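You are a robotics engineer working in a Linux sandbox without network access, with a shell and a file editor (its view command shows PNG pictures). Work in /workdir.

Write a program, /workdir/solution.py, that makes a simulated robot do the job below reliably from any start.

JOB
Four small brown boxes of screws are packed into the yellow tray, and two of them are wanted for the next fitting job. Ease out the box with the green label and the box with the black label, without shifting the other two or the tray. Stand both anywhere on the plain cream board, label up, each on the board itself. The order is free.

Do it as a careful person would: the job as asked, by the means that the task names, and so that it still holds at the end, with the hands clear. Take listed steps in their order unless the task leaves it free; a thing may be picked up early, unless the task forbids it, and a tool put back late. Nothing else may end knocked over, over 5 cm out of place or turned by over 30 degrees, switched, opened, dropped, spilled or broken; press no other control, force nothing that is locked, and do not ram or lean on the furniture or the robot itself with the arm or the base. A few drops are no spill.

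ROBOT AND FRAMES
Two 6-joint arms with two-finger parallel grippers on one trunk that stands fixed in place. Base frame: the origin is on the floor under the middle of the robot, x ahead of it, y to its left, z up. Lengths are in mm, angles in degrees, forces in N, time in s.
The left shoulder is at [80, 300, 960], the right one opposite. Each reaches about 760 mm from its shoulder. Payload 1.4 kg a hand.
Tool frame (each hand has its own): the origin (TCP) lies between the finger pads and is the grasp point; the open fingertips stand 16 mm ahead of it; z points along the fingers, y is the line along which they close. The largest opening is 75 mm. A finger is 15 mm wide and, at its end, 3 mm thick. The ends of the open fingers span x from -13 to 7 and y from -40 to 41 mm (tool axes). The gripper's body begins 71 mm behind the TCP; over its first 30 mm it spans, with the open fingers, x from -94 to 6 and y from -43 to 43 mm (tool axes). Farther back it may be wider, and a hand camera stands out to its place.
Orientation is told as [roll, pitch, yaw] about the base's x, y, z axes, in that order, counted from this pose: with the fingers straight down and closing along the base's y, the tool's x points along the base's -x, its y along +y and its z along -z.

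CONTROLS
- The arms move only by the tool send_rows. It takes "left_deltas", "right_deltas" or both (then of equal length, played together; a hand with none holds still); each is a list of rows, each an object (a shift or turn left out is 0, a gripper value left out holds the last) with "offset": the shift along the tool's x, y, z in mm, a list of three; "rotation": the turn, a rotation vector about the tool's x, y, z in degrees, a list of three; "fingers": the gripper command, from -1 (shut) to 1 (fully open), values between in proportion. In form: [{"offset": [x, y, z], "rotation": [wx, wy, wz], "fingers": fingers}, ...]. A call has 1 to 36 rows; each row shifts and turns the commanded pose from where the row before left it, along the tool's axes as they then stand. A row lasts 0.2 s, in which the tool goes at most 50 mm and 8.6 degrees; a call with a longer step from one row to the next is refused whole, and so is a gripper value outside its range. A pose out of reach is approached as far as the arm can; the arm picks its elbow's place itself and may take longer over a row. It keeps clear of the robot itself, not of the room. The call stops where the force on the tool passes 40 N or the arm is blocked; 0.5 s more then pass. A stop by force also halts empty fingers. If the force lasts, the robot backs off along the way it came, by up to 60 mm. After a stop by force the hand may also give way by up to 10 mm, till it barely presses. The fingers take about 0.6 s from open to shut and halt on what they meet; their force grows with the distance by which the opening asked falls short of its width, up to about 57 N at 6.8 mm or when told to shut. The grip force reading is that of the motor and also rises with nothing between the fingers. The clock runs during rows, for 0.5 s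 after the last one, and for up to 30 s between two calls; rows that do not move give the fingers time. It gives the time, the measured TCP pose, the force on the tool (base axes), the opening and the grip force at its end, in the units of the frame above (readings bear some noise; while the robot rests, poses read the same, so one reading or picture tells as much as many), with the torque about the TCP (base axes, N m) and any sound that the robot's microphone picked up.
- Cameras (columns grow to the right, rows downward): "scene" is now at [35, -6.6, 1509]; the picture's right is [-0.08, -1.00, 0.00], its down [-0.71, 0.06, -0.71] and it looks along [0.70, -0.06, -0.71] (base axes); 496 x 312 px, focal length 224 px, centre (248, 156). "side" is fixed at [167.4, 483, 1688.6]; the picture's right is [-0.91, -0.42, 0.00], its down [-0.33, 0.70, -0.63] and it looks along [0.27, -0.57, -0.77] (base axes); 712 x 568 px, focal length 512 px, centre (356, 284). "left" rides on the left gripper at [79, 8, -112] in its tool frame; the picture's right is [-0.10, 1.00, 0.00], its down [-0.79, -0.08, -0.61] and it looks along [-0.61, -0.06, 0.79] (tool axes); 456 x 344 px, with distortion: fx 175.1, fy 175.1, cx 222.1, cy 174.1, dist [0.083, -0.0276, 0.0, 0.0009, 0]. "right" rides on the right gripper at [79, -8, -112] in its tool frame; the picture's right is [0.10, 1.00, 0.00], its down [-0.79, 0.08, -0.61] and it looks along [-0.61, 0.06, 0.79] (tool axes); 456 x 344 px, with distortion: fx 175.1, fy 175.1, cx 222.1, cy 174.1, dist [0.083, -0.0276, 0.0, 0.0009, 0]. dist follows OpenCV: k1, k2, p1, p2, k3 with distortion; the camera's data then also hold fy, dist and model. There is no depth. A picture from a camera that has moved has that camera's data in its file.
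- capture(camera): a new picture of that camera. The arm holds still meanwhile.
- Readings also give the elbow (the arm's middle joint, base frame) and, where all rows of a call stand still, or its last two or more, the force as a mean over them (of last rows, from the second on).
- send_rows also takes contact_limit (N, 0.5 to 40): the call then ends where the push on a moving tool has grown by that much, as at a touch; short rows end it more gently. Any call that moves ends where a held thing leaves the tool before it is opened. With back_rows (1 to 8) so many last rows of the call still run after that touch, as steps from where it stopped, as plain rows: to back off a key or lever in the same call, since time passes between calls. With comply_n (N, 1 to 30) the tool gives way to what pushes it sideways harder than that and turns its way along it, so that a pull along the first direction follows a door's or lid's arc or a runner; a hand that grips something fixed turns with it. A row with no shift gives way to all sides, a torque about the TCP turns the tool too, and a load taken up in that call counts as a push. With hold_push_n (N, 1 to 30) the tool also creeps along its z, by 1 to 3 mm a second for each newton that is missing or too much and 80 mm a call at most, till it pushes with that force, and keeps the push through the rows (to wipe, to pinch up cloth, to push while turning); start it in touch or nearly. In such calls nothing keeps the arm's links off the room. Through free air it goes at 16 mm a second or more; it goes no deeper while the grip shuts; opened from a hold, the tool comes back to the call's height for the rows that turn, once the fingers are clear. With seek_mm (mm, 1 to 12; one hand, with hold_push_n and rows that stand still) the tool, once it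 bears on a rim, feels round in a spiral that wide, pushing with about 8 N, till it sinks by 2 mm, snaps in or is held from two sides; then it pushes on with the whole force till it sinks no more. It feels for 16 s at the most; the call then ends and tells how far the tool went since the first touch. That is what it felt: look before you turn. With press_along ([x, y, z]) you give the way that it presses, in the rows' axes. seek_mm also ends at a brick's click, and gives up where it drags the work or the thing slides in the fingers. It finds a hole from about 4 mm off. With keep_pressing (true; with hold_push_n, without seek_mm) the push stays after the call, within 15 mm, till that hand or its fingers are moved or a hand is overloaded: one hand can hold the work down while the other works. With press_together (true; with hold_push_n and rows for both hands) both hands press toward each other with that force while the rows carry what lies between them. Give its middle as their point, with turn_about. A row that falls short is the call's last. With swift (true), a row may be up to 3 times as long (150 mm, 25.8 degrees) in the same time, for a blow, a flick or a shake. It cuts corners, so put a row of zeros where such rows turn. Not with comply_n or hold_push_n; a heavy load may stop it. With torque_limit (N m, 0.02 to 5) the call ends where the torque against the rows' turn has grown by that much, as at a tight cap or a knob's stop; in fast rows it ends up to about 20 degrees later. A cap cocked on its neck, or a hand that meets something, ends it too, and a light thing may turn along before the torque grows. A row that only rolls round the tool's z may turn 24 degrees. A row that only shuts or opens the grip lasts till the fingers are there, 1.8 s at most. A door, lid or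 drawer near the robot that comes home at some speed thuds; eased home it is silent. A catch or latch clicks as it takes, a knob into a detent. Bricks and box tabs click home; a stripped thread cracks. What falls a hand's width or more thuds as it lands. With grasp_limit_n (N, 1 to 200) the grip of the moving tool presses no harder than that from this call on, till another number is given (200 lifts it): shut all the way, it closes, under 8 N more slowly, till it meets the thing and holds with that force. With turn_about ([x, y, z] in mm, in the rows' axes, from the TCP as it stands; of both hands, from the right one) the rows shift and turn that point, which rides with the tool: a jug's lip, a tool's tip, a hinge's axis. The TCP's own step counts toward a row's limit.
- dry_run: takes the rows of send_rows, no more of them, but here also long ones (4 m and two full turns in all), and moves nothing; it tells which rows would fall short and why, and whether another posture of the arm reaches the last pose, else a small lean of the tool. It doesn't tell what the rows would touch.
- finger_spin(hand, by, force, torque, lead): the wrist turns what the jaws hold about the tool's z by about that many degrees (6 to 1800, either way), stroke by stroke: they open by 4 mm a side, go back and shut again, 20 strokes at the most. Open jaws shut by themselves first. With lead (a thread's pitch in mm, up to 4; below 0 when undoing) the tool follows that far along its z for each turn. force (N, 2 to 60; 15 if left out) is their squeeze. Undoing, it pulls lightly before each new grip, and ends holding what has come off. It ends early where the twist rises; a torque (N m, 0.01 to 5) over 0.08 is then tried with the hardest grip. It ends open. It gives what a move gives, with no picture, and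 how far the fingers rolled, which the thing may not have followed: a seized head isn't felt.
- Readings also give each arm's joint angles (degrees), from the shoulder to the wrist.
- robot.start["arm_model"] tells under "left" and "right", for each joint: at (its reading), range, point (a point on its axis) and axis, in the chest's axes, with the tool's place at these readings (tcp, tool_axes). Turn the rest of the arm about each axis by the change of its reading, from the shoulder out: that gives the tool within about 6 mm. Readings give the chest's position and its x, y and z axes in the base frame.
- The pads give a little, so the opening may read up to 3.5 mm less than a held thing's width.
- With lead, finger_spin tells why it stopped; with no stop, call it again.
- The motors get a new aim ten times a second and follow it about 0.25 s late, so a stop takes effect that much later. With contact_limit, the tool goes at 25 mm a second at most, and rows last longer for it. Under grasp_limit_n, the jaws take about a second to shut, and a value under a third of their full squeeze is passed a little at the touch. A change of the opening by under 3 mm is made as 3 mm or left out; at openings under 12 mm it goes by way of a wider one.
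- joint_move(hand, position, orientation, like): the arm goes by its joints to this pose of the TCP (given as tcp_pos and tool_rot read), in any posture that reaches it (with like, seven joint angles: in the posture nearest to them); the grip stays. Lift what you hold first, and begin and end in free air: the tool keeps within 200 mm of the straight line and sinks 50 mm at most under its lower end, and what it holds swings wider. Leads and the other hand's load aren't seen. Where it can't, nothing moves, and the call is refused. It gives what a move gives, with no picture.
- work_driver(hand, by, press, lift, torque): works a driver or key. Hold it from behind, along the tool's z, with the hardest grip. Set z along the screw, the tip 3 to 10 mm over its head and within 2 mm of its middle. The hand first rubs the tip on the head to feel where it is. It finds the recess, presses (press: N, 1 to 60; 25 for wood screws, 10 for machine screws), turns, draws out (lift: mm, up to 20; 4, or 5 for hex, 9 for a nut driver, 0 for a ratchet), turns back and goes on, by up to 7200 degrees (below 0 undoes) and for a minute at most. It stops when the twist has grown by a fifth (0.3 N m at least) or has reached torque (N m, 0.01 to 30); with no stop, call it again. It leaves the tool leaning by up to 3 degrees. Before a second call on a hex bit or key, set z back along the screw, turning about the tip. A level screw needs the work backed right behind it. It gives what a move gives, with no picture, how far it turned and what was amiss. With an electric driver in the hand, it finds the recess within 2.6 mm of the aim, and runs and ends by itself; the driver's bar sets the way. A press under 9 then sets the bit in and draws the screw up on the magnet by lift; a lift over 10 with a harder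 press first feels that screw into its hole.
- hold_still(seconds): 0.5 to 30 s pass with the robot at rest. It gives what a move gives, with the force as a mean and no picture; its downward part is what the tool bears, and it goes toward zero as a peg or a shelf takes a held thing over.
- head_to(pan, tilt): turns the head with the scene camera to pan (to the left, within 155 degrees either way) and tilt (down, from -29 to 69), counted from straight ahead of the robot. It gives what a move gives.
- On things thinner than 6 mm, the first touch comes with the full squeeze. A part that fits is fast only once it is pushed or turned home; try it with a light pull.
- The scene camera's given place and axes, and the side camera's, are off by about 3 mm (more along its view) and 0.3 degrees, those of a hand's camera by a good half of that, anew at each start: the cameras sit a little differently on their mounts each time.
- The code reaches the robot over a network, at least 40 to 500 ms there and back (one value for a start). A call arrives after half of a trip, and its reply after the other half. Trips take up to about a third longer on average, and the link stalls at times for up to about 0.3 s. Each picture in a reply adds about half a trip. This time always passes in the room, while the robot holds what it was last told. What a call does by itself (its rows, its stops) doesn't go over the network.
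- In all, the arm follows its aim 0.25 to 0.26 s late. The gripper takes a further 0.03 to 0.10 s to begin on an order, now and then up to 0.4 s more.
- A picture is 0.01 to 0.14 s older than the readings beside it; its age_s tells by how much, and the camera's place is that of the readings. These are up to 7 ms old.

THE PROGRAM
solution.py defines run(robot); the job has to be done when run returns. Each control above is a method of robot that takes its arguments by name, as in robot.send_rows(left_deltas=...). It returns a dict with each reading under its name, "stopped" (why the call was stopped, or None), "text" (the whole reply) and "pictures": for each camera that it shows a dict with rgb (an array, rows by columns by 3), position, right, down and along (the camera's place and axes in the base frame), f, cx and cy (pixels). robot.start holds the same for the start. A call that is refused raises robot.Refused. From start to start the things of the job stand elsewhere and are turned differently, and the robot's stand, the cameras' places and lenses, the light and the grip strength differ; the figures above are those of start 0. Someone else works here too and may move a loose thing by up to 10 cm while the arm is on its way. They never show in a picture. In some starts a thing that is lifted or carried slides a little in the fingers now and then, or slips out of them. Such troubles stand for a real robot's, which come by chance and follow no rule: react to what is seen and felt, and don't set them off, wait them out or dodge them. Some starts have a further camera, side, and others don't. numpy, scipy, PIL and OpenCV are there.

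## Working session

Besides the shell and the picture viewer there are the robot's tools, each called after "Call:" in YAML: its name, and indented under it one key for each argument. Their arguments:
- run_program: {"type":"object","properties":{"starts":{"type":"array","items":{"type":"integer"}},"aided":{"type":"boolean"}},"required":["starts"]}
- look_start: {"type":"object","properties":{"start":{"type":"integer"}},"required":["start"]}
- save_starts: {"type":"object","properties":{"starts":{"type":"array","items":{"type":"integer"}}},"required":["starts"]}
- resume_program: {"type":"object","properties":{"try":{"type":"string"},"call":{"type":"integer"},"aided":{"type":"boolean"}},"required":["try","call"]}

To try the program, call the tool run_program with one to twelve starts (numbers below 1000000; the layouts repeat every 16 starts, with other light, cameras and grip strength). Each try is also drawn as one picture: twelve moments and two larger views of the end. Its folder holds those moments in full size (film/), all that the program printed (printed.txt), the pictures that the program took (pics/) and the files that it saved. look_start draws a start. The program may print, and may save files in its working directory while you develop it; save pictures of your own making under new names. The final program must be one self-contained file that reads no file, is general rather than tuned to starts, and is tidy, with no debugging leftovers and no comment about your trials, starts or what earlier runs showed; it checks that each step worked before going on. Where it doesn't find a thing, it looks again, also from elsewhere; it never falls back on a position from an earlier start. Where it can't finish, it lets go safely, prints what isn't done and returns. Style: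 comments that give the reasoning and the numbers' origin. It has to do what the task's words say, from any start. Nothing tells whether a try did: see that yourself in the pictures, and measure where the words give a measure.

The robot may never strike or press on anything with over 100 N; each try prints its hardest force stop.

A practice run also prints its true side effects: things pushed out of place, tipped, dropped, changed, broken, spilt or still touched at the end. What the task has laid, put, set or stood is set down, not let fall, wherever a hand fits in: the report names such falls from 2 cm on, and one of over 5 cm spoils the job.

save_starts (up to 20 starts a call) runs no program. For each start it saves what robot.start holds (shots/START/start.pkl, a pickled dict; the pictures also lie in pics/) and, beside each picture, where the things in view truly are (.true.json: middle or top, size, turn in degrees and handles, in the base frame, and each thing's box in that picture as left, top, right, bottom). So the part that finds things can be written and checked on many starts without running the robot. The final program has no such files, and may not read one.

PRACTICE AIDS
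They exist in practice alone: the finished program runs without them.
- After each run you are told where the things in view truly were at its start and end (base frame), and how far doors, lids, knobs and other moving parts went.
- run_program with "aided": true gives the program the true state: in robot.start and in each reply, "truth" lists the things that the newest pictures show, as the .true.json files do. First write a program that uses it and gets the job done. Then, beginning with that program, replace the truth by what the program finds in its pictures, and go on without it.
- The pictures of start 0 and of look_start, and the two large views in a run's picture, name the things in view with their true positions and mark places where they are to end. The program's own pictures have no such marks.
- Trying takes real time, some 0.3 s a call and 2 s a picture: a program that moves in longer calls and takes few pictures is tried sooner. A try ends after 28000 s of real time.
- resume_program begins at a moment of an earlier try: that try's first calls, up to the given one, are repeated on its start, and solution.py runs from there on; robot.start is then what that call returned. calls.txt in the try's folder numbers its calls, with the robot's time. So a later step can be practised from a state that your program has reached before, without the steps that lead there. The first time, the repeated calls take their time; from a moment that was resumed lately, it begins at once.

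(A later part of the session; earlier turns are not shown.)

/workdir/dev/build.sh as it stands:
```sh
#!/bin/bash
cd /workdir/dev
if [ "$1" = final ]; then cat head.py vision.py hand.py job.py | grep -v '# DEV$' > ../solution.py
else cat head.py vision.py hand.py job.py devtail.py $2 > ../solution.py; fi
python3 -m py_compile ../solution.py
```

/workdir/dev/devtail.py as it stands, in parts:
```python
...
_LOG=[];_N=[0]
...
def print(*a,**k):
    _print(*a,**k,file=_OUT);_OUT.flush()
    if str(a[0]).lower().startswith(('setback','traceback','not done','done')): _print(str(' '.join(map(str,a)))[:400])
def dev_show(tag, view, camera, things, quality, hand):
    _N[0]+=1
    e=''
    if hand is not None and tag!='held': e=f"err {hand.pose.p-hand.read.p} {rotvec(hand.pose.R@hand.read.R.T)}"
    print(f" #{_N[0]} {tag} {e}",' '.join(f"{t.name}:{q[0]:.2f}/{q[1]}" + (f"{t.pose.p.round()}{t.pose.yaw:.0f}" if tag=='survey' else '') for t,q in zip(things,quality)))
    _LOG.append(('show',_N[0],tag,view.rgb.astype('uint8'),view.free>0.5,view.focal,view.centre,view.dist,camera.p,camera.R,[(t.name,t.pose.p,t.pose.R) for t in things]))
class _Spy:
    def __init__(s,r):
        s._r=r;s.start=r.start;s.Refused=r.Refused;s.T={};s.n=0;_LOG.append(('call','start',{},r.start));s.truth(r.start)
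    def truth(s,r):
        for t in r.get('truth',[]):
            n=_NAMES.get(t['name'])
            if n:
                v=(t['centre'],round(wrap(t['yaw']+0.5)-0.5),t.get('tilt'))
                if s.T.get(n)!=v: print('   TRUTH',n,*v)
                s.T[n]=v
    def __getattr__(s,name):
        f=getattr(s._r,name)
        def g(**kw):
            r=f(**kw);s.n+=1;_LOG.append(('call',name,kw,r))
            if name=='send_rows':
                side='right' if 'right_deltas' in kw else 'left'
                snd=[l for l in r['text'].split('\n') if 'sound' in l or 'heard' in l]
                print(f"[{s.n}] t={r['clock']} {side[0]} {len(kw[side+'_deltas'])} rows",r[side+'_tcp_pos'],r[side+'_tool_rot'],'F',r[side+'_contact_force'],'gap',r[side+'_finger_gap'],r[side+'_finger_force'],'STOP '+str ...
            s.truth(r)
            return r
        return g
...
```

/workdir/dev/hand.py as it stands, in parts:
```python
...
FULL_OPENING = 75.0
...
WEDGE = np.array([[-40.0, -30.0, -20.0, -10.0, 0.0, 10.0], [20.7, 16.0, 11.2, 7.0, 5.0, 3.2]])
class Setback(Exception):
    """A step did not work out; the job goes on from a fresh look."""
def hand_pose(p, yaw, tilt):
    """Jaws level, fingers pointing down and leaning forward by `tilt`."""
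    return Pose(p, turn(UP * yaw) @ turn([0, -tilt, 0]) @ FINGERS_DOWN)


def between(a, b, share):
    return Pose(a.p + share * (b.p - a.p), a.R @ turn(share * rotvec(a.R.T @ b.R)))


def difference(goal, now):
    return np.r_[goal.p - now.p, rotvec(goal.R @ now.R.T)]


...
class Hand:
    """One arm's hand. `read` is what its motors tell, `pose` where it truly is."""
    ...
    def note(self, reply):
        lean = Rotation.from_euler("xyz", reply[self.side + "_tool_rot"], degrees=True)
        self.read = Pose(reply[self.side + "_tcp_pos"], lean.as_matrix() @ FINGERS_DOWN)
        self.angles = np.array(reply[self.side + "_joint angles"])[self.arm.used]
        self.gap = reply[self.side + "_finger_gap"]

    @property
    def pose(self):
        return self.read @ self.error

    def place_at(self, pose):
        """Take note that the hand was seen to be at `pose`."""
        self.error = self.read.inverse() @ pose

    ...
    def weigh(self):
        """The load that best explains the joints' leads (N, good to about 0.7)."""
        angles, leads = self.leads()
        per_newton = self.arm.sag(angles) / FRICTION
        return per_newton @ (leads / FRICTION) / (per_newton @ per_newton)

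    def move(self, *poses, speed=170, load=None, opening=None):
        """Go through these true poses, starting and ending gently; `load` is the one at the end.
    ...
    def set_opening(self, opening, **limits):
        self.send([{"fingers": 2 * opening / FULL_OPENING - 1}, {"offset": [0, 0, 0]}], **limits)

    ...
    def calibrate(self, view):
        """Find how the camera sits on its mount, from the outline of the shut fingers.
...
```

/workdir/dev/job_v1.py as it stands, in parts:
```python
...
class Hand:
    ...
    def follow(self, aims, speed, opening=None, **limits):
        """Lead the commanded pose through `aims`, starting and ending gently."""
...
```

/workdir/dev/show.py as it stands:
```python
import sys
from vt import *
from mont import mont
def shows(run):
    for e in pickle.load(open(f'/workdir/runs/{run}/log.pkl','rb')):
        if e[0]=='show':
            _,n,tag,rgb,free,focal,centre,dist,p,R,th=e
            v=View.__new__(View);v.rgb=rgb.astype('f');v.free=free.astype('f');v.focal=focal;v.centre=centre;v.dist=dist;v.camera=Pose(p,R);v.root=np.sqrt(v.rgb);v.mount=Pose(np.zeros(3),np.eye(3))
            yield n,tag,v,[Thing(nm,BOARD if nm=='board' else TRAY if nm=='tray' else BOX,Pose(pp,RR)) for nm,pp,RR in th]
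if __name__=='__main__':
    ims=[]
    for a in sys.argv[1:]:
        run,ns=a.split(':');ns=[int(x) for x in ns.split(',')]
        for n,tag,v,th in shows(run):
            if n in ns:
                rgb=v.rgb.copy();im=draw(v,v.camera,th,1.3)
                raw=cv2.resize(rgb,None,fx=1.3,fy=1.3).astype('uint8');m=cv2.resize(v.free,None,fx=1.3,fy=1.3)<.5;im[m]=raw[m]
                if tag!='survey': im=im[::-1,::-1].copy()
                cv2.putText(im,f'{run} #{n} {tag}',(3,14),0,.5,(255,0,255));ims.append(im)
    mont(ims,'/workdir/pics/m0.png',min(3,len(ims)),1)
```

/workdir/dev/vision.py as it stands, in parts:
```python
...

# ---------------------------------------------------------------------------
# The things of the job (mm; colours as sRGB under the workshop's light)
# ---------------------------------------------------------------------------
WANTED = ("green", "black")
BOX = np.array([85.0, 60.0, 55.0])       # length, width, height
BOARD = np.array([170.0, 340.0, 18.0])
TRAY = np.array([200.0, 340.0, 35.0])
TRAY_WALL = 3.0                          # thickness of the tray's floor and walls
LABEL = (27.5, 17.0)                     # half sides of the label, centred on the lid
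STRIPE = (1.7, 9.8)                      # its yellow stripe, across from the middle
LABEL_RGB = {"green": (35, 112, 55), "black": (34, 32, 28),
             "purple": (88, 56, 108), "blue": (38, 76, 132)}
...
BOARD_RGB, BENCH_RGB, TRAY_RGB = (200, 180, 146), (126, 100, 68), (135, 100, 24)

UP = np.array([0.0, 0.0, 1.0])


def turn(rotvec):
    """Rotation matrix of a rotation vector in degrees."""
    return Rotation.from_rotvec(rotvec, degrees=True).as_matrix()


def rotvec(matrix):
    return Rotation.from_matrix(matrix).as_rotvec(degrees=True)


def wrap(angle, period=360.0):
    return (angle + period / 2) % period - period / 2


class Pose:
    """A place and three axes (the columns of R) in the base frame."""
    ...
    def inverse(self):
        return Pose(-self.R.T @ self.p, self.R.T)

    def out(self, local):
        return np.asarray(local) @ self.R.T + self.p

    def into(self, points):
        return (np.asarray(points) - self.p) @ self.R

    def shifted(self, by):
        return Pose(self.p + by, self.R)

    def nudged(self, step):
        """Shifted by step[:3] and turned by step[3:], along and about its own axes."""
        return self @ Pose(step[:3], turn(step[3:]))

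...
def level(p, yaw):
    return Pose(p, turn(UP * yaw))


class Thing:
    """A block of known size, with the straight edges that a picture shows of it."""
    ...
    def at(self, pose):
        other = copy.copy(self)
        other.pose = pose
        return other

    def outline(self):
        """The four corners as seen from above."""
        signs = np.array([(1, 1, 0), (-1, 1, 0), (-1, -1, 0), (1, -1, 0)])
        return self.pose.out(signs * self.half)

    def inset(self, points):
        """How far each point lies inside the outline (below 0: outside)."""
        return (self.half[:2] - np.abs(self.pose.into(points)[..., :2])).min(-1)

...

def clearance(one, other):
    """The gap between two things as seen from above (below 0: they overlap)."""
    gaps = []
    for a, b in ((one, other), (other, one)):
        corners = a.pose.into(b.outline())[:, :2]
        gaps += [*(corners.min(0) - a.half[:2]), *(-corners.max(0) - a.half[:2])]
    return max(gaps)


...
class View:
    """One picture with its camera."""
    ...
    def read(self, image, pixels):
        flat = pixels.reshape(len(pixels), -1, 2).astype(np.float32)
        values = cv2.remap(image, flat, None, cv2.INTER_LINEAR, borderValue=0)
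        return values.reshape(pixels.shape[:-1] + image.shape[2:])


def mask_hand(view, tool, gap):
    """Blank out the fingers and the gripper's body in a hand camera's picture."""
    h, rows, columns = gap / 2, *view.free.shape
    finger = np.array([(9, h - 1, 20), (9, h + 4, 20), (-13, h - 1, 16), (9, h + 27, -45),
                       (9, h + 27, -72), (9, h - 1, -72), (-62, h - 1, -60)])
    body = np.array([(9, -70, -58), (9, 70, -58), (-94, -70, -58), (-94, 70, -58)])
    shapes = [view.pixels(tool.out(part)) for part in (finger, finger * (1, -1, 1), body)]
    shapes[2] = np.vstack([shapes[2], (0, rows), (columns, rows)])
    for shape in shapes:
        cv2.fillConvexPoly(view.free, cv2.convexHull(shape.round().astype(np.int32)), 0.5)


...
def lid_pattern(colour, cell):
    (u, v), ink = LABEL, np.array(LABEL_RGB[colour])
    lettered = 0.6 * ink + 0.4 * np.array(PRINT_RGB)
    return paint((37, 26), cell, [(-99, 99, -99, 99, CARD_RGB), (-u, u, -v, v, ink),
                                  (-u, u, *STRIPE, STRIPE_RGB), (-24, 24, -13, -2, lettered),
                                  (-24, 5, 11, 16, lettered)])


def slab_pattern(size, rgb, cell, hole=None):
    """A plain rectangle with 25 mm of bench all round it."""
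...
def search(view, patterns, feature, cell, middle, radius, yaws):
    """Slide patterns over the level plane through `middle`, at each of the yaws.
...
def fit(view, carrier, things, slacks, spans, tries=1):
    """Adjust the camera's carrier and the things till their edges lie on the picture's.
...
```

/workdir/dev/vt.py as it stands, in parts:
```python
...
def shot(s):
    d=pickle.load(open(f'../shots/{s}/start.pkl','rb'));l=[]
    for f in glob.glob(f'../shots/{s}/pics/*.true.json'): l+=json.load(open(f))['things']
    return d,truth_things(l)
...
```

```bash
cd /workdir/dev; cp job.py job_v2.py; python3 - <<'E'
s=open('vision.py').read()
old=s[s.index('def clearance(one, other):'):s.index('# ---------------------------------------------------------------------------\n# Seeing')]
new='''def clearance(a, b):
    """The gap between two outlines, or stacks of them (below 0: they overlap)."""
    a, b = np.broadcast_arrays(a[..., :2], b[..., :2])
    sides = np.concatenate([np.diff(c[..., :3, :], axis=-2) for c in (a, b)], -2)
    axes = (sides / np.linalg.norm(sides, axis=-1, keepdims=True)).swapaxes(-1, -2)
    a, b = a @ axes, b @ axes
    return np.maximum(a.min(-2) - b.max(-2), b.min(-2) - a.max(-2)).max(-1)


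'''
s=s.replace(old,new)
s=s.replace('''WANTED = ("green", "black")
''','''WANTED = ("green", "black")              # the lighter one first: it has the longer way
BENCH = 900.0                            # height of the bench top
''')
s=s.replace('''    def outline(self):
        """The four corners as seen from above."""
        signs = np.array([(1, 1, 0), (-1, 1, 0), (-1, -1, 0), (1, -1, 0)])
        return self.pose.out(signs * self.half)
''','''    def outline(self):
        """The four corners as seen from above."""
        return self.pose.out(CORNERS * self.half)
''')
s=s.replace('''UP = np.array([0.0, 0.0, 1.0])
''','''UP = np.array([0.0, 0.0, 1.0])
CORNERS = np.array([(1, 1, 0), (-1, 1, 0), (-1, -1, 0), (1, -1, 0)])
''')
s=s.replace('''def mask_hand(view, tool, gap):''','''def mask_box(view, box):
    corners = np.vstack([box.outline() + s * box.half[2] * box.pose.R[:, 2] for s in (-1, 1)])
    cv2.fillConvexPoly(view.free, cv2.convexHull(view.pixels(corners).astype(np.int32)), 0)


def mask_hand(view, tool, gap):''')
s+='''

def share(tally):
    """The part of a thing's edges in view that matched; a few pieces prove nothing."""
    return tally[0] / max(tally[1], 8)


def find_lids(view, middle, radius):
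    """The lids round `middle`, as if at its height, by the colour of their labels."""
    patterns = {colour: lid_pattern(colour, 3) for colour in LABEL_RGB}
    lids = {}
    for score, name, pose in search(view, patterns, tone, 3, middle, radius, range(-180, 180, 12)):
        if score > 0.55:  # a label gives 0.65 or more, the workshop's clutter under 0.5
            lids.setdefault(name, pose)
    return lids


def recognise(view, known):
    """The tray, the board and the boxes in a picture from afar; `known` ones fill the gaps."""
    middle = np.array([520.0, 0.0, BENCH])  # of the part of the bench that the arms reach

    def slabs(name, size, rgb, feature, hole=None):
        matches = search(view, {name: slab_pattern(size, rgb, 8, hole)}, feature, 8,
                         middle + 20 * UP, 450, range(-90, 90, 5))
        return [Thing(name, size, level([*pose.p[:2], BENCH + size[2] / 2], pose.yaw))
                for _, _, pose in matches]

    def arrange(*supports):
        """Stand each box on what lies under it, and fit all to the picture's edges."""
        things = list(supports)
        under = {**known, **{t.name: t for t in supports}}
        for name, lid in lids.items():
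            foot = max([BENCH] + [under[n].foot + floor for n, floor in FLOORS.items()
                                  if n in under and under[n].inset(lid.p) > 0])
            ray = lid.p - view.camera.p
            there = view.camera.p + ray * (foot + BOX[2] - view.camera.p[2]) / ray[2]
            things.append(Thing(name, BOX, level(there - UP * BOX[2] / 2, lid.yaw)))
        if not things:
            return {}, 0
        slacks = [[0] * 6] + [[15, 15, 0, 0, 0, 6]] * len(supports) + [[3, 3, 0, 0, 0, 6]] * len(lids)
        _, things, tally = fit(view, view.camera @ view.mount.inverse(), things, slacks, [7, 5, 4, 3, 2, 2])
        dev_show("survey", view, view.camera, things, tally)  # DEV
        return {t.name: t for t in things}, share(tally[0])

    lids = find_lids(view, middle + 64 * UP, 420)
    tray = slabs("tray", TRAY, TRAY_RGB, yellowness, hole=(50, 140))[:1]
    # Other pale patches can pass for the board, but only the board has its four edges.
    for board in slabs("board", BOARD, BOARD_RGB, tone)[:6]:
        things, matched = arrange(board, *tray)
        if matched > 0.7:
            return things
    return arrange(*tray)[0]
'''
s=s.replace('''LABEL = (27.5, 17.0) ''','''FLOORS = {"tray": TRAY_WALL, "board": BOARD[2]}  # how far over the bench a box stands on them
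LABEL = (27.5, 17.0) ''')
open('vision.py','w').write(s)

s=open('hand.py').read()
s=s.replace('''        self.gap = reply[self.side + "_finger_gap"]
''','''        self.gap = reply[self.side + "_finger_gap"]
        self.squeeze = reply[self.side + "_finger_force"]

    @property
    def holds_box(self):
        """The pads give, so the opening reads up to 3.5 mm under the box's width."""
        return self.squeeze > 8 and -5 < self.gap - BOX[1] < 3
''')
open('hand.py','w').write(s)
E
cat > job.py <<'E'


# ---------------------------------------------------------------------------
# The job
# ---------------------------------------------------------------------------
GRIP_FORCE = 25.0  # holds the heavier box (6 N) safely; the full 57 N would crush a carton
HEADROOM = 18.0    # of a carried box over what it passes: twice the hand's worst error in height
# Ways to reach the board, from roomy to tight: the fingers' forward lean (each 5 degrees add
# 20 mm of reach, but bring the camera lower), the stretch that the arm keeps in reserve, and
# a box's distance from the board's edge and from the next box.
PLANS = ((42, 50, 24, 36), (45, 35, 18, 28), (50, 25, 14, 24), (54, 15, 12, 22), (56, 8, 9, 18))
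HAND_SLACK = [5, 5, 5, 2, 2, 2]  # the error of the hand's read pose, mm and degrees


class Job:
    def __init__(self, robot):
        self.robot = robot
        self.hands = [Hand(robot, side) for side in ("left", "right")]
        self.hand = self.hands[1]
        self.things = {}   # what stands on the bench, by name
        self.held = None   # the box in the hand, with its pose in the tool's frame
        self.home = None   # where that box was taken from

    # ----- Looking -----

    def boxes(self, but=None):
        return [t for t in self.things.values() if t.name in LABEL_RGB and t.name != but]

    def carried(self):
        return self.held.at(self.hand.pose @ self.held.pose)

    def left_to_do(self):
        """The wanted boxes that were not seen standing wholly on the board."""
        return [name for name in WANTED if not {name, "board"} <= set(self.things)
                or self.things["board"].inset(self.things[name].outline()).min() < 0]

    def picture(self, camera):
        return View(self.robot.capture(camera=camera)["pictures"][camera])

    def vantages(self):
        """Pictures of the bench, from one place after another."""
        for pan, tilt in ((-3, 50), (-22, 44), (18, 56)):
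            self.robot.head_to(pan=pan, tilt=tilt)
            yield self.picture("scene")
        if "side" in self.robot.start["pictures"]:
            yield self.picture("side")
        for hand in [] if self.held else self.hands[::-1]:
            above = hand_pose([400, hand.arm.base[1] / 2, BENCH + 200], 0, 0)
            hand.move(above, opening=FULL_OPENING)
            view = hand.view()
            self.park(hand)
            yield view

    def survey(self, needed):
        """Find the things afresh, and look on from elsewhere till the needed ones are seen."""
        found = {}
        for view in self.vantages():
            found = {**recognise(view, found), **found}
            if set(needed) <= set(found):
                break
        return found

    def register(self, view, name):
        """Bring the hand's pose roughly in line with the labels that its camera shows."""
        hand = self.hand
        lids = find_lids(view, self.things[name].pose.out(UP * BOX[2] / 2), 130)
        if name not in lids:
            raise Setback(f"the hand's camera does not show the {name} label")
        ends = np.array([(-30, 0, 0), (30, 0, 0)])
        seen = [n for n in lids if n in self.things]
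        points = np.vstack([self.things[n].pose.out(ends + UP * BOX[2] / 2) for n in seen])
        pixels = np.vstack([view.pixels(lids[n].out(ends)) for n in seen])

        def misses(step):
            expected = view.pixels(points, hand.pose.nudged(step) @ hand.mount)
            return np.r_[(expected - pixels).ravel() / 3, step / HAND_SLACK / 1.5]

        result = least_squares(misses, np.zeros(6), loss="soft_l1")
        print("  register", seen, result.x, np.abs(result.fun).max().round(1))  # DEV
        if np.abs(misses(result.x)).max() > 3.5:
            raise Setback("the boxes are no longer where they were seen")
        hand.place_at(hand.pose.nudged(result.x))

    def look(self, view=None, far=False, loose=0.7):
        """Measure in the hand's camera how the hand, the held box and the things truly stand.

        After a `far` move the hand's error has changed, and edges are sought farther afield.
        `loose` is the things' own error in mm. Gives the share of each thing that matched.
        """
        hand = self.hand
        view = view or hand.view()
        view.camera = hand.pose @ hand.mount
        shares = {}
        if self.held:
            # The pads keep a box square to them, but it can slide and tip between them.
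            _, (box,), tally = fit(view, hand.pose, [self.carried()], [[0] * 6, [5, 0.5, 5, 0.3, 5, 0.3]],
                                   [10, 8, 6, 4, 3, 2, 2], tries=6)
            self.held = box.at(hand.pose.inverse() @ box.pose)
            shares[box.name] = share(tally[0])
            dev_show("held", view, view.camera, [box], tally, hand)  # DEV
            print("  held", self.held.pose.p, rotvec(self.held.pose.R))  # DEV
            mask_box(view, box)
        things = list(self.things.values())
        fixed = [[0] * 6] * len(things)
        spans = [22, 16, 12, 8, 6, 4, 3] if far else [8, 6, 4, 3]
        pose, _, _ = fit(view, hand.pose, things, [np.multiply(HAND_SLACK, 1.5 if far else 1)] + fixed,
                         spans, tries=12 if far else 1)
        slacks = [HAND_SLACK] + [[loose, loose, 0, 0, 0, 0.7 * loose]] * len(things)
        pose, things, tally = fit(view, pose, things, slacks, [5, 4, 3, 2, 2] if loose > 1 else [3, 2, 2])
        dev_show("far" if far else "look", view, pose @ hand.mount, things, tally, hand)  # DEV
        hand.place_at(pose)
        self.things = {t.name: t for t in things}
        return {**shares, **{t.name: share(row) for t, row in zip(things, tally)}}

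    # ----- Planning -----

    def spot(self, box, grip, plan):
        """Where to stand the box so that the other wanted one has room too, or None.

        `grip` is the hand's pose in the box's frame.
        """
        _, reserve, edge, gap = plan
        board, arm = self.things["board"], self.hand.arm
        spots = []
        for u, v, swing in itertools.product(range(-48, 49, 4), range(-132, 133, 4), (0, -15, 15)):
            p = board.pose.out([u, v, (BOARD[2] + BOX[2]) / 2])
            there = box.at(level(p, arm.heading(p) + swing - grip.yaw))
            hand = there.pose.shifted(UP * HEADROOM) @ grip
            if arm.reserve(hand) > reserve and board.inset(there.outline()).min() > edge:
                # The camera trails low, 140 mm behind the fingers, and needs its own room.
                camera = level(hand.p, hand.yaw).out(CORNERS * (60, 20, 0) - (100, 0, 0))
                spots.append((arm.reserve(hand) - abs(swing) / 5, there.pose, there.outline(), camera))
        for other in self.boxes(but=box.name):
            spots = [s for s in spots if clearance(np.array(s[2:]), other.outline()).min() > gap]
        spots.sort(key=lambda s: -s[0])
        if set(self.left_to_do()) <= {box.name}:
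            return spots[0][1] if spots else None
        # The first box goes beyond the second's place, so that nothing is carried over it.
        shapes = np.array([s[2:] for s in spots])
        way = np.array([np.linalg.norm(s[1].p - self.home.p) for s in spots])
        for i in range(1, len(spots)):
            first, second = np.where(way[i] > way[:i], [[i] * i, range(i)], [range(i), [i] * i])
            free = clearance(shapes[first, :1], shapes[second]).min(1) > gap + 6
            if free.any():
                return spots[first[free.argmax()]][1]
        return None

    def grip_pose(self, box, tilt, above=None):
        """The hand's pose for gripping a box, or so far `above` its lid, and its opening.

        The fingers are wedges. They go as deep as the gaps to the neighbours let them,
        and each runs down the middle of its gap.
        """
        heading = self.hand.arm.heading(box.pose.p)
        lid = level(box.pose.out(UP * BOX[2] / 2), heading + wrap(box.pose.yaw - heading, 180))
        gaps = np.array([min([20.0] + [clearance(box.outline(), other.outline())
                                       for other in self.boxes(but=box.name)
                                       if side * lid.into(other.pose.p)[1] > 30]) for side in (1, -1)])
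        thickness = np.clip(gaps.min() - 4, 5, 9)
        play = np.clip((gaps - thickness) / 2, 1, 4)
        if above is None:
            along = np.interp(-thickness, -WEDGE[1], WEDGE[0])
            above = along * np.cos(np.radians(tilt)) + 6 * np.sin(np.radians(tilt))
        # The pads bear 4 mm ahead of the TCP, and so over the box's middle.
        return hand_pose(lid.out([-4, (play[0] - play[1]) / 2, above]), lid.yaw, tilt), BOX[1] + play.sum()

    # ----- Moving -----

    def park(self, hand):
        """Raise the hand and swing it outward, out of the head camera's view of the work."""
        outward = np.sign(hand.arm.base[1])
        rest = hand_pose(hand.arm.base + (190, outward * 170, 80), outward * 35, 15)
        if np.linalg.norm(rest.p - hand.pose.p) > 30:
            hand.move(hand.pose.shifted(UP * max(0, BENCH + 120 - hand.pose.p[2])), rest, opening=0)

    def pick(self, name):
        """Grip a box between its neighbours, checking the hand's place at each step down."""
        box = self.things[name]
        self.hand = hand = min(self.hands, key=lambda h: np.linalg.norm(h.arm.base - box.pose.p))
        self.home = box.pose
        for plan in PLANS:
            tilt = plan[0]
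            if self.spot(box, hand_pose(UP * BOX[2] / 2, 0, tilt), plan):
                break
        else:
            raise Setback("no free place on the board is within reach")
        print("  plan", name, plan)  # DEV

        # From above and behind, the camera sees the lids past the shut fingers.
        over, _ = self.grip_pose(box, tilt, 80)
        back = turn(UP * over.yaw) @ (-1, 0, 0)
        vantage = hand_pose(over.p + 55 * back, over.yaw, 27)
        hand.move(vantage.shifted(back * max(0, 25 - hand.arm.reserve(vantage))), opening=0)
        view = hand.view()
        if not hand.calibrated:
            hand.calibrate(view)
        self.register(view, name)
        self.look(view, loose=2)

        # The fingertips are 16 mm lower than the TCP: clear of the lid, at it, in the gaps, home.
        heights, stage = (36, 23, 8, None), 0
        for _ in range(14):
            goal, opening = self.grip_pose(self.things[name], tilt, heights[stage])
            hand.move(goal, opening=opening if stage == 0 else None, speed=120 if stage == 0 else 50)
            view = hand.view()
            if stage == 0:
                self.register(view, name)
            if self.look(view)[name] < 0.55:
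                raise Setback(f"the {name} box is no longer where it was seen")
            goal, _ = self.grip_pose(self.things[name], tilt, heights[stage])
            miss = level(goal.p, goal.yaw).into(hand.pose.p)
            print("  miss", heights[stage], miss, rotvec(hand.pose.R @ goal.R.T), round(opening, 1))  # DEV
            if stage > 1 and miss[2] > 7:
                stage = 1  # a finger has landed on a lid: up again, rather than drag it
            elif (np.abs(miss) < ((8, 5, 6), (5, 1.5, 4), (5, 2, 4), (5, 3, 2.5))[stage]).all():
                stage += 1
                if stage == len(heights):
                    break
        else:
            raise Setback(f"the fingers do not get round the {name} box")

        hand.set_opening(0, grasp_limit_n=GRIP_FORCE)
        if not hand.holds_box:
            raise Setback(f"the fingers did not shut on the {name} box")
        self.look()
        box = self.things.pop(name)
        self.home, self.held = box.pose, box.at(hand.pose.inverse() @ box.pose)
        print("  held", self.held.pose.p, rotvec(self.held.pose.R))  # DEV

    def lift(self):
        """Take up the box's weight bit by bit, so that it does not jump, and draw it straight up."""
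        hand = self.hand
        start = hand.pose
        for load in np.arange(2.5, 11, 1.5):
            hand.move(start.shifted(UP * 4), speed=30, load=load)
            print("  lift miss", difference(hand.pose, start), "load", load, round(hand.weigh(), 1))  # DEV
            if hand.pose.p[2] > start.p[2] + 5:
                break
        else:
            raise Setback(f"the {self.held.name} box does not come up")
        hand.load = hand.weigh()
        hand.move(start.shifted(UP * (BOX[2] + HEADROOM)), speed=50)
        hand.load = hand.weigh()
        print("  lift miss", difference(hand.pose, start), "load", round(hand.load, 1))  # DEV
        self.look(far=True)

    def carry(self, goal):
        """Take the held box to `goal`, level and just clear of whatever lies on the way."""
        start = self.carried().pose
        start = level(start.p, start.yaw)
        path = [self.held.at(between(start, goal, s)) for s in np.linspace(0, 1, 25)]
        places = np.array([box.pose.p for box in path])
        feet = np.array([max([box.foot if box is path[-1] else BENCH + HEADROOM]
                             + [t.top + HEADROOM for t in self.things.values()
                                if clearance(box.outline(), t.outline()) < 20]) for box in path])
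        # It climbs and sinks on ramps, which the soft arm can follow.
        apart = np.linalg.norm(places[:, None, :2] - places[:, :2], axis=2)
        places[:, 2] = (feet - 0.7 * apart).max(1) + BOX[2] / 2
        grip = self.held.pose.inverse()
        self.hand.move(*[Pose(p, box.pose.R) @ grip for p, box in zip(places, path)], goal @ grip, speed=100)

    def set_down(self, support, spot):
        """Bring the held box to `spot` on the `support`, stand it there and let go."""
        hand = self.hand
        on_support = self.things[support].pose.inverse() @ spot
        self.carry(spot.shifted(UP * (HEADROOM + 4)))
        for attempt in range(7):
            if self.look(far=attempt == 0)[support] < 0.55:
                raise Setback(f"the {support} is no longer where it was seen")
            spot = self.things[support].pose @ on_support
            miss = difference(self.carried().pose, spot)
            print("  box miss", miss, "weigh", round(hand.weigh(), 1))  # DEV
            if miss[2] < 4 and np.linalg.norm(miss[:2]) < 7:
                break
            # Down only from nearly above the spot, and never sideways along the support.
            height = -2 if miss[2] > 8 and np.linalg.norm(miss[:2]) < 9 else 14
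            self.shift(spot.shifted(UP * height) @ self.held.pose.inverse())
        else:
            raise Setback(f"the box does not get to its place on the {support}")
        self.release()

    def shift(self, pose, load=None):
        """A short move with a box. Under a load the robot may take its lag for a block and stop."""
        try:
            self.hand.move(pose, speed=40, load=load)
        except Setback:
            if not self.hand.holds_box:
                raise

    def release(self):
        """Ease the box's weight off the arm till something else bears it, then open."""
        hand = self.hand
        for _ in range(12):
            self.shift(hand.pose.shifted(UP * -2), load=-1.5)
            print("  borne", round(hand.weigh(), 1))  # DEV
            if hand.weigh() < 0:
                break
        self.shift(hand.pose, load=0)
        hand.set_opening(BOX[1] + 10)
        box, self.held = self.carried(), None
        self.things[box.name] = box
        self.withdraw()

    def withdraw(self):
        """Draw the fingers up off the box, then back."""
        hand = self.hand
        back = turn(UP * hand.pose.yaw) @ (-1, 0, 0)
        hand.move(hand.pose.shifted(UP * 30 + 15 * back), hand.pose.shifted(UP * 70 + 80 * back),
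                  speed=90, load=0)

    # ----- The whole -----

    def step(self):
        """Move one box to the board, or go on with the one in the hand; False if none is left."""
        if not self.held:
            for hand in self.hands:
                self.park(hand)
            needed = ("tray", "board", *WANTED)
            self.things = self.survey(needed)
            missing = [name for name in needed if name not in self.things]
            if not self.left_to_do():
                return False
            if missing:
                raise Setback("not found: " + ", ".join(missing))
            self.pick(self.left_to_do()[0])
            self.lift()
        grip = self.held.pose.inverse()
        spot = next(filter(None, (self.spot(self.held, grip, plan) for plan in PLANS)), None)
        if spot is None:
            raise Setback("no free place on the board is within reach")
        print("  spot", spot.p, round(spot.yaw), "reserve", round(self.hand.arm.reserve(spot @ grip)))  # DEV
        self.set_down("board", spot)
        return True

    def recover(self):
        hand = self.hand
        if hand.holds_box and self.held:
            self.carry(self.home.shifted(UP * (BOX[2] + HEADROOM)))
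            self.look(far=True)
            found = self.survey(["board"])
            self.things.update({n: t for n, t in found.items() if n == "board" or n in WANTED and n != self.held.name})
        else:
            self.held, hand.load = None, 0.0
            if hand.holds_box:
                hand.set_opening(BOX[1] + 6)
            self.withdraw()


def run(robot):
    job = Job(robot)
    for _ in range(10):
        try:
            if not job.step():
                print("Done: both boxes stand on the board.")
                return
        except Setback as why:
            print("Setback:", why)
            job.recover()
    print("Not done:", job.left_to_do())
E
python3 - <<'E'
s=open('/workdir/dev/devtail.py').read()
a=s.index('def dev_show');b=s.index('class _Spy')
s=s[:a]+'''_TR={}
def dev_show(tag, view, camera, things, tally, hand=None):
    _N[0]+=1
    e=''
    if hand is not None and tag!='held':
        pose=camera@hand.mount.inverse()
        e=f"err {pose.p-hand.read.p} {rotvec(pose.R@hand.read.R.T)} step {difference(pose,hand.pose)}"
    print(f" #{_N[0]} {tag} {e}",' '.join(f"{t.name}:{q[0]/max(q[1],1e-9):.2f}/{q[1]:.0f}" + (f"{t.pose.p.round()}{t.pose.yaw:.0f}" if tag=='survey' else '') for t,q in zip(things,tally) if q[1]>0))
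    _LOG.append(('show',_N[0],tag,view.rgb.astype('uint8'),view.free.astype('f2'),view.focal,view.centre,view.dist,camera.p,camera.R,[(t.name,t.pose.p,t.pose.R) for t in things],
        dict(prior=(view.camera.p,view.camera.R),mount=(view.mount.p,view.mount.R),truth=dict(_TR),read=hand and (hand.read.p,hand.read.R))))
'''+s[b:]
s=s.replace("s.T[n]=v","s.T[n]=v;_TR[n]=t")
open('/workdir/dev/devtail.py','w').write(s)
s=open('/workdir/dev/show.py').read()
s=s.replace("_,n,tag,rgb,free,focal,centre,dist,p,R,th=e","_,n,tag,rgb,free,focal,centre,dist,p,R,th=e[:11];x=e[11] if len(e)>11 else {}")
s=s.replace("v.mount=Pose(np.zeros(3),np.eye(3))","v.mount=Pose(*x.get('mount',(np.zeros(3),np.eye(3))));v.x=x")
open('/workdir/dev/show.py','w').write(s)
E
./build.sh
cat > t10.py <<'E'
import sys,time;sys.path.insert(0,'/workdir');import os;os.chdir('/tmp')
import solution as S,pickle,numpy as np
sys.path.insert(0,'/workdir/dev');os.chdir('/workdir/dev')
from vt import shot
S.print=lambda *a,**k:None
for s in range(16):
    d,T=shot(s)
    class R: start=d
    j=S.Job(R);t=time.time();j.things=S.recognise(S.View(d['pictures']['scene']),{});t1=time.time()-t
    o=f"{s} {t1:.1f}s "+' '.join(f"{n}:{np.linalg.norm(x.pose.p-T[n].pose.p):.0f}" for n,x in j.things.items())
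    j.things={n:S.Thing(n,x.half*2,S.Pose(x.pose.p,x.pose.R)) for n,x in T.items()}
    for name in S.WANTED:
        box=j.things[name];j.home=box.pose;t=time.time()
        for plan in S.PLANS:
            g=S.hand_pose(S.UP*27.5,0,plan[0]);sp=j.spot(box,g,plan)
            if sp: break
        if sp: o+=f" | {name} {plan[0]} {sp.p[:2].round()} {sp.yaw:.0f} res {j.hand.arm.reserve(sp@g):.0f} {time.time()-t:.1f}s";j.things[name]=box.at(sp)
        else: o+=' NONE'
    print(o)
E
python3 t10.py
```

```text
0 4.8s board:5 tray:5 green:8 purple:7 black:9 | green 50 [500.  85.] 26 res 55 0.9s | black 50 [525.  -2.] 18 res 84 0.5s
1 4.5s board:6 tray:2 green:6 blue:7 purple:7 black:7 | green 45 [409. 122.] 50 res 72 1.0s | black 45 [416.   9.] 26 res 133 0.4s
2 4.4s board:5 tray:9 green:5 purple:5 blue:5 black:4 | green 50 [399. 163.] 54 res 70 1.5s | black 50 [427.  63.] 45 res 121 0.6s
3 4.6s board:6 tray:10 green:10 purple:9 black:11 blue:11 | green 54 [573.  90.] 37 res 22 0.9s | black 54 [589.  -6.] 14 res 53 0.6s
4 4.6s board:9 tray:11 green:7 purple:8 black:7 | green 50 [511.  71.] 24 res 56 0.9s | black 50 [533. -17.] 16 res 85 0.5s
5 5.0s tray:13 blue:9 green:10 purple:10 black:9 | green 54 [467. 199.] 51 res 23 1.3s | black 50 [499. 105.] 43 res 49 0.5s
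6 4.8s board:4 tray:5 blue:4 green:4 purple:4 black:4 | green 50 [431. 149.] 50 res 62 1.2s | black 50 [459.  53.] 41 res 106 0.6s
7 4.7s board:3 tray:5 green:5 purple:5 black:5 blue:4 | green 54 [512. 136.] 44 res 37 1.0s | black 50 [547.  51.] 36 res 46 0.5s
8 4.6s board:4 tray:0 green:1 purple:1 black:1 | green 50 [498.  88.] 42 res 60 0.9s | black 50 [512. -11.] 18 res 98 0.5s
9 4.6s board:1 tray:2 green:1 blue:0 purple:0 black:0 | green 42 [400. 119.] 51 res 67 0.4s | black 42 [415.  -0.] 25 res 126 0.2s
10 4.7s tray:7 green:4 blue:4 purple:4 black:3 | green 54 [469. 181.] 50 res 34 1.2s | black 50 [505.  93.] 41 res 52 0.5s
11 4.6s board:1 tray:5 green:3 purple:2 black:3 | green 50 [521.  72.] 24 res 48 0.8s | black 50 [543. -16.] 15 res 77 0.5s
12 4.8s board:4 tray:36 green:5 purple:5 black:5 | green 45 [429. 116.] 48 res 65 0.9s | black 45 [433.   4.] 24 res 125 0.4s
13 4.7s board:4 tray:6 green:5 purple:5 black:5 | green 50 [491. 105.] 43 res 54 1.0s | black 50 [505.   5.] 19 res 95 0.6s
14 4.9s tray:3 green:2 blue:3 purple:2 black:3 | green 54 [467. 198.] 51 res 24 1.2s | black 50 [499. 105.] 43 res 49 0.5s
15 4.6s board:5 tray:9 green:5 purple:5 black:5 | green 50 [487.  87.] 42 res 68 1.2s | black 50 [499. -13.] 18 res 108 0.6s
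```

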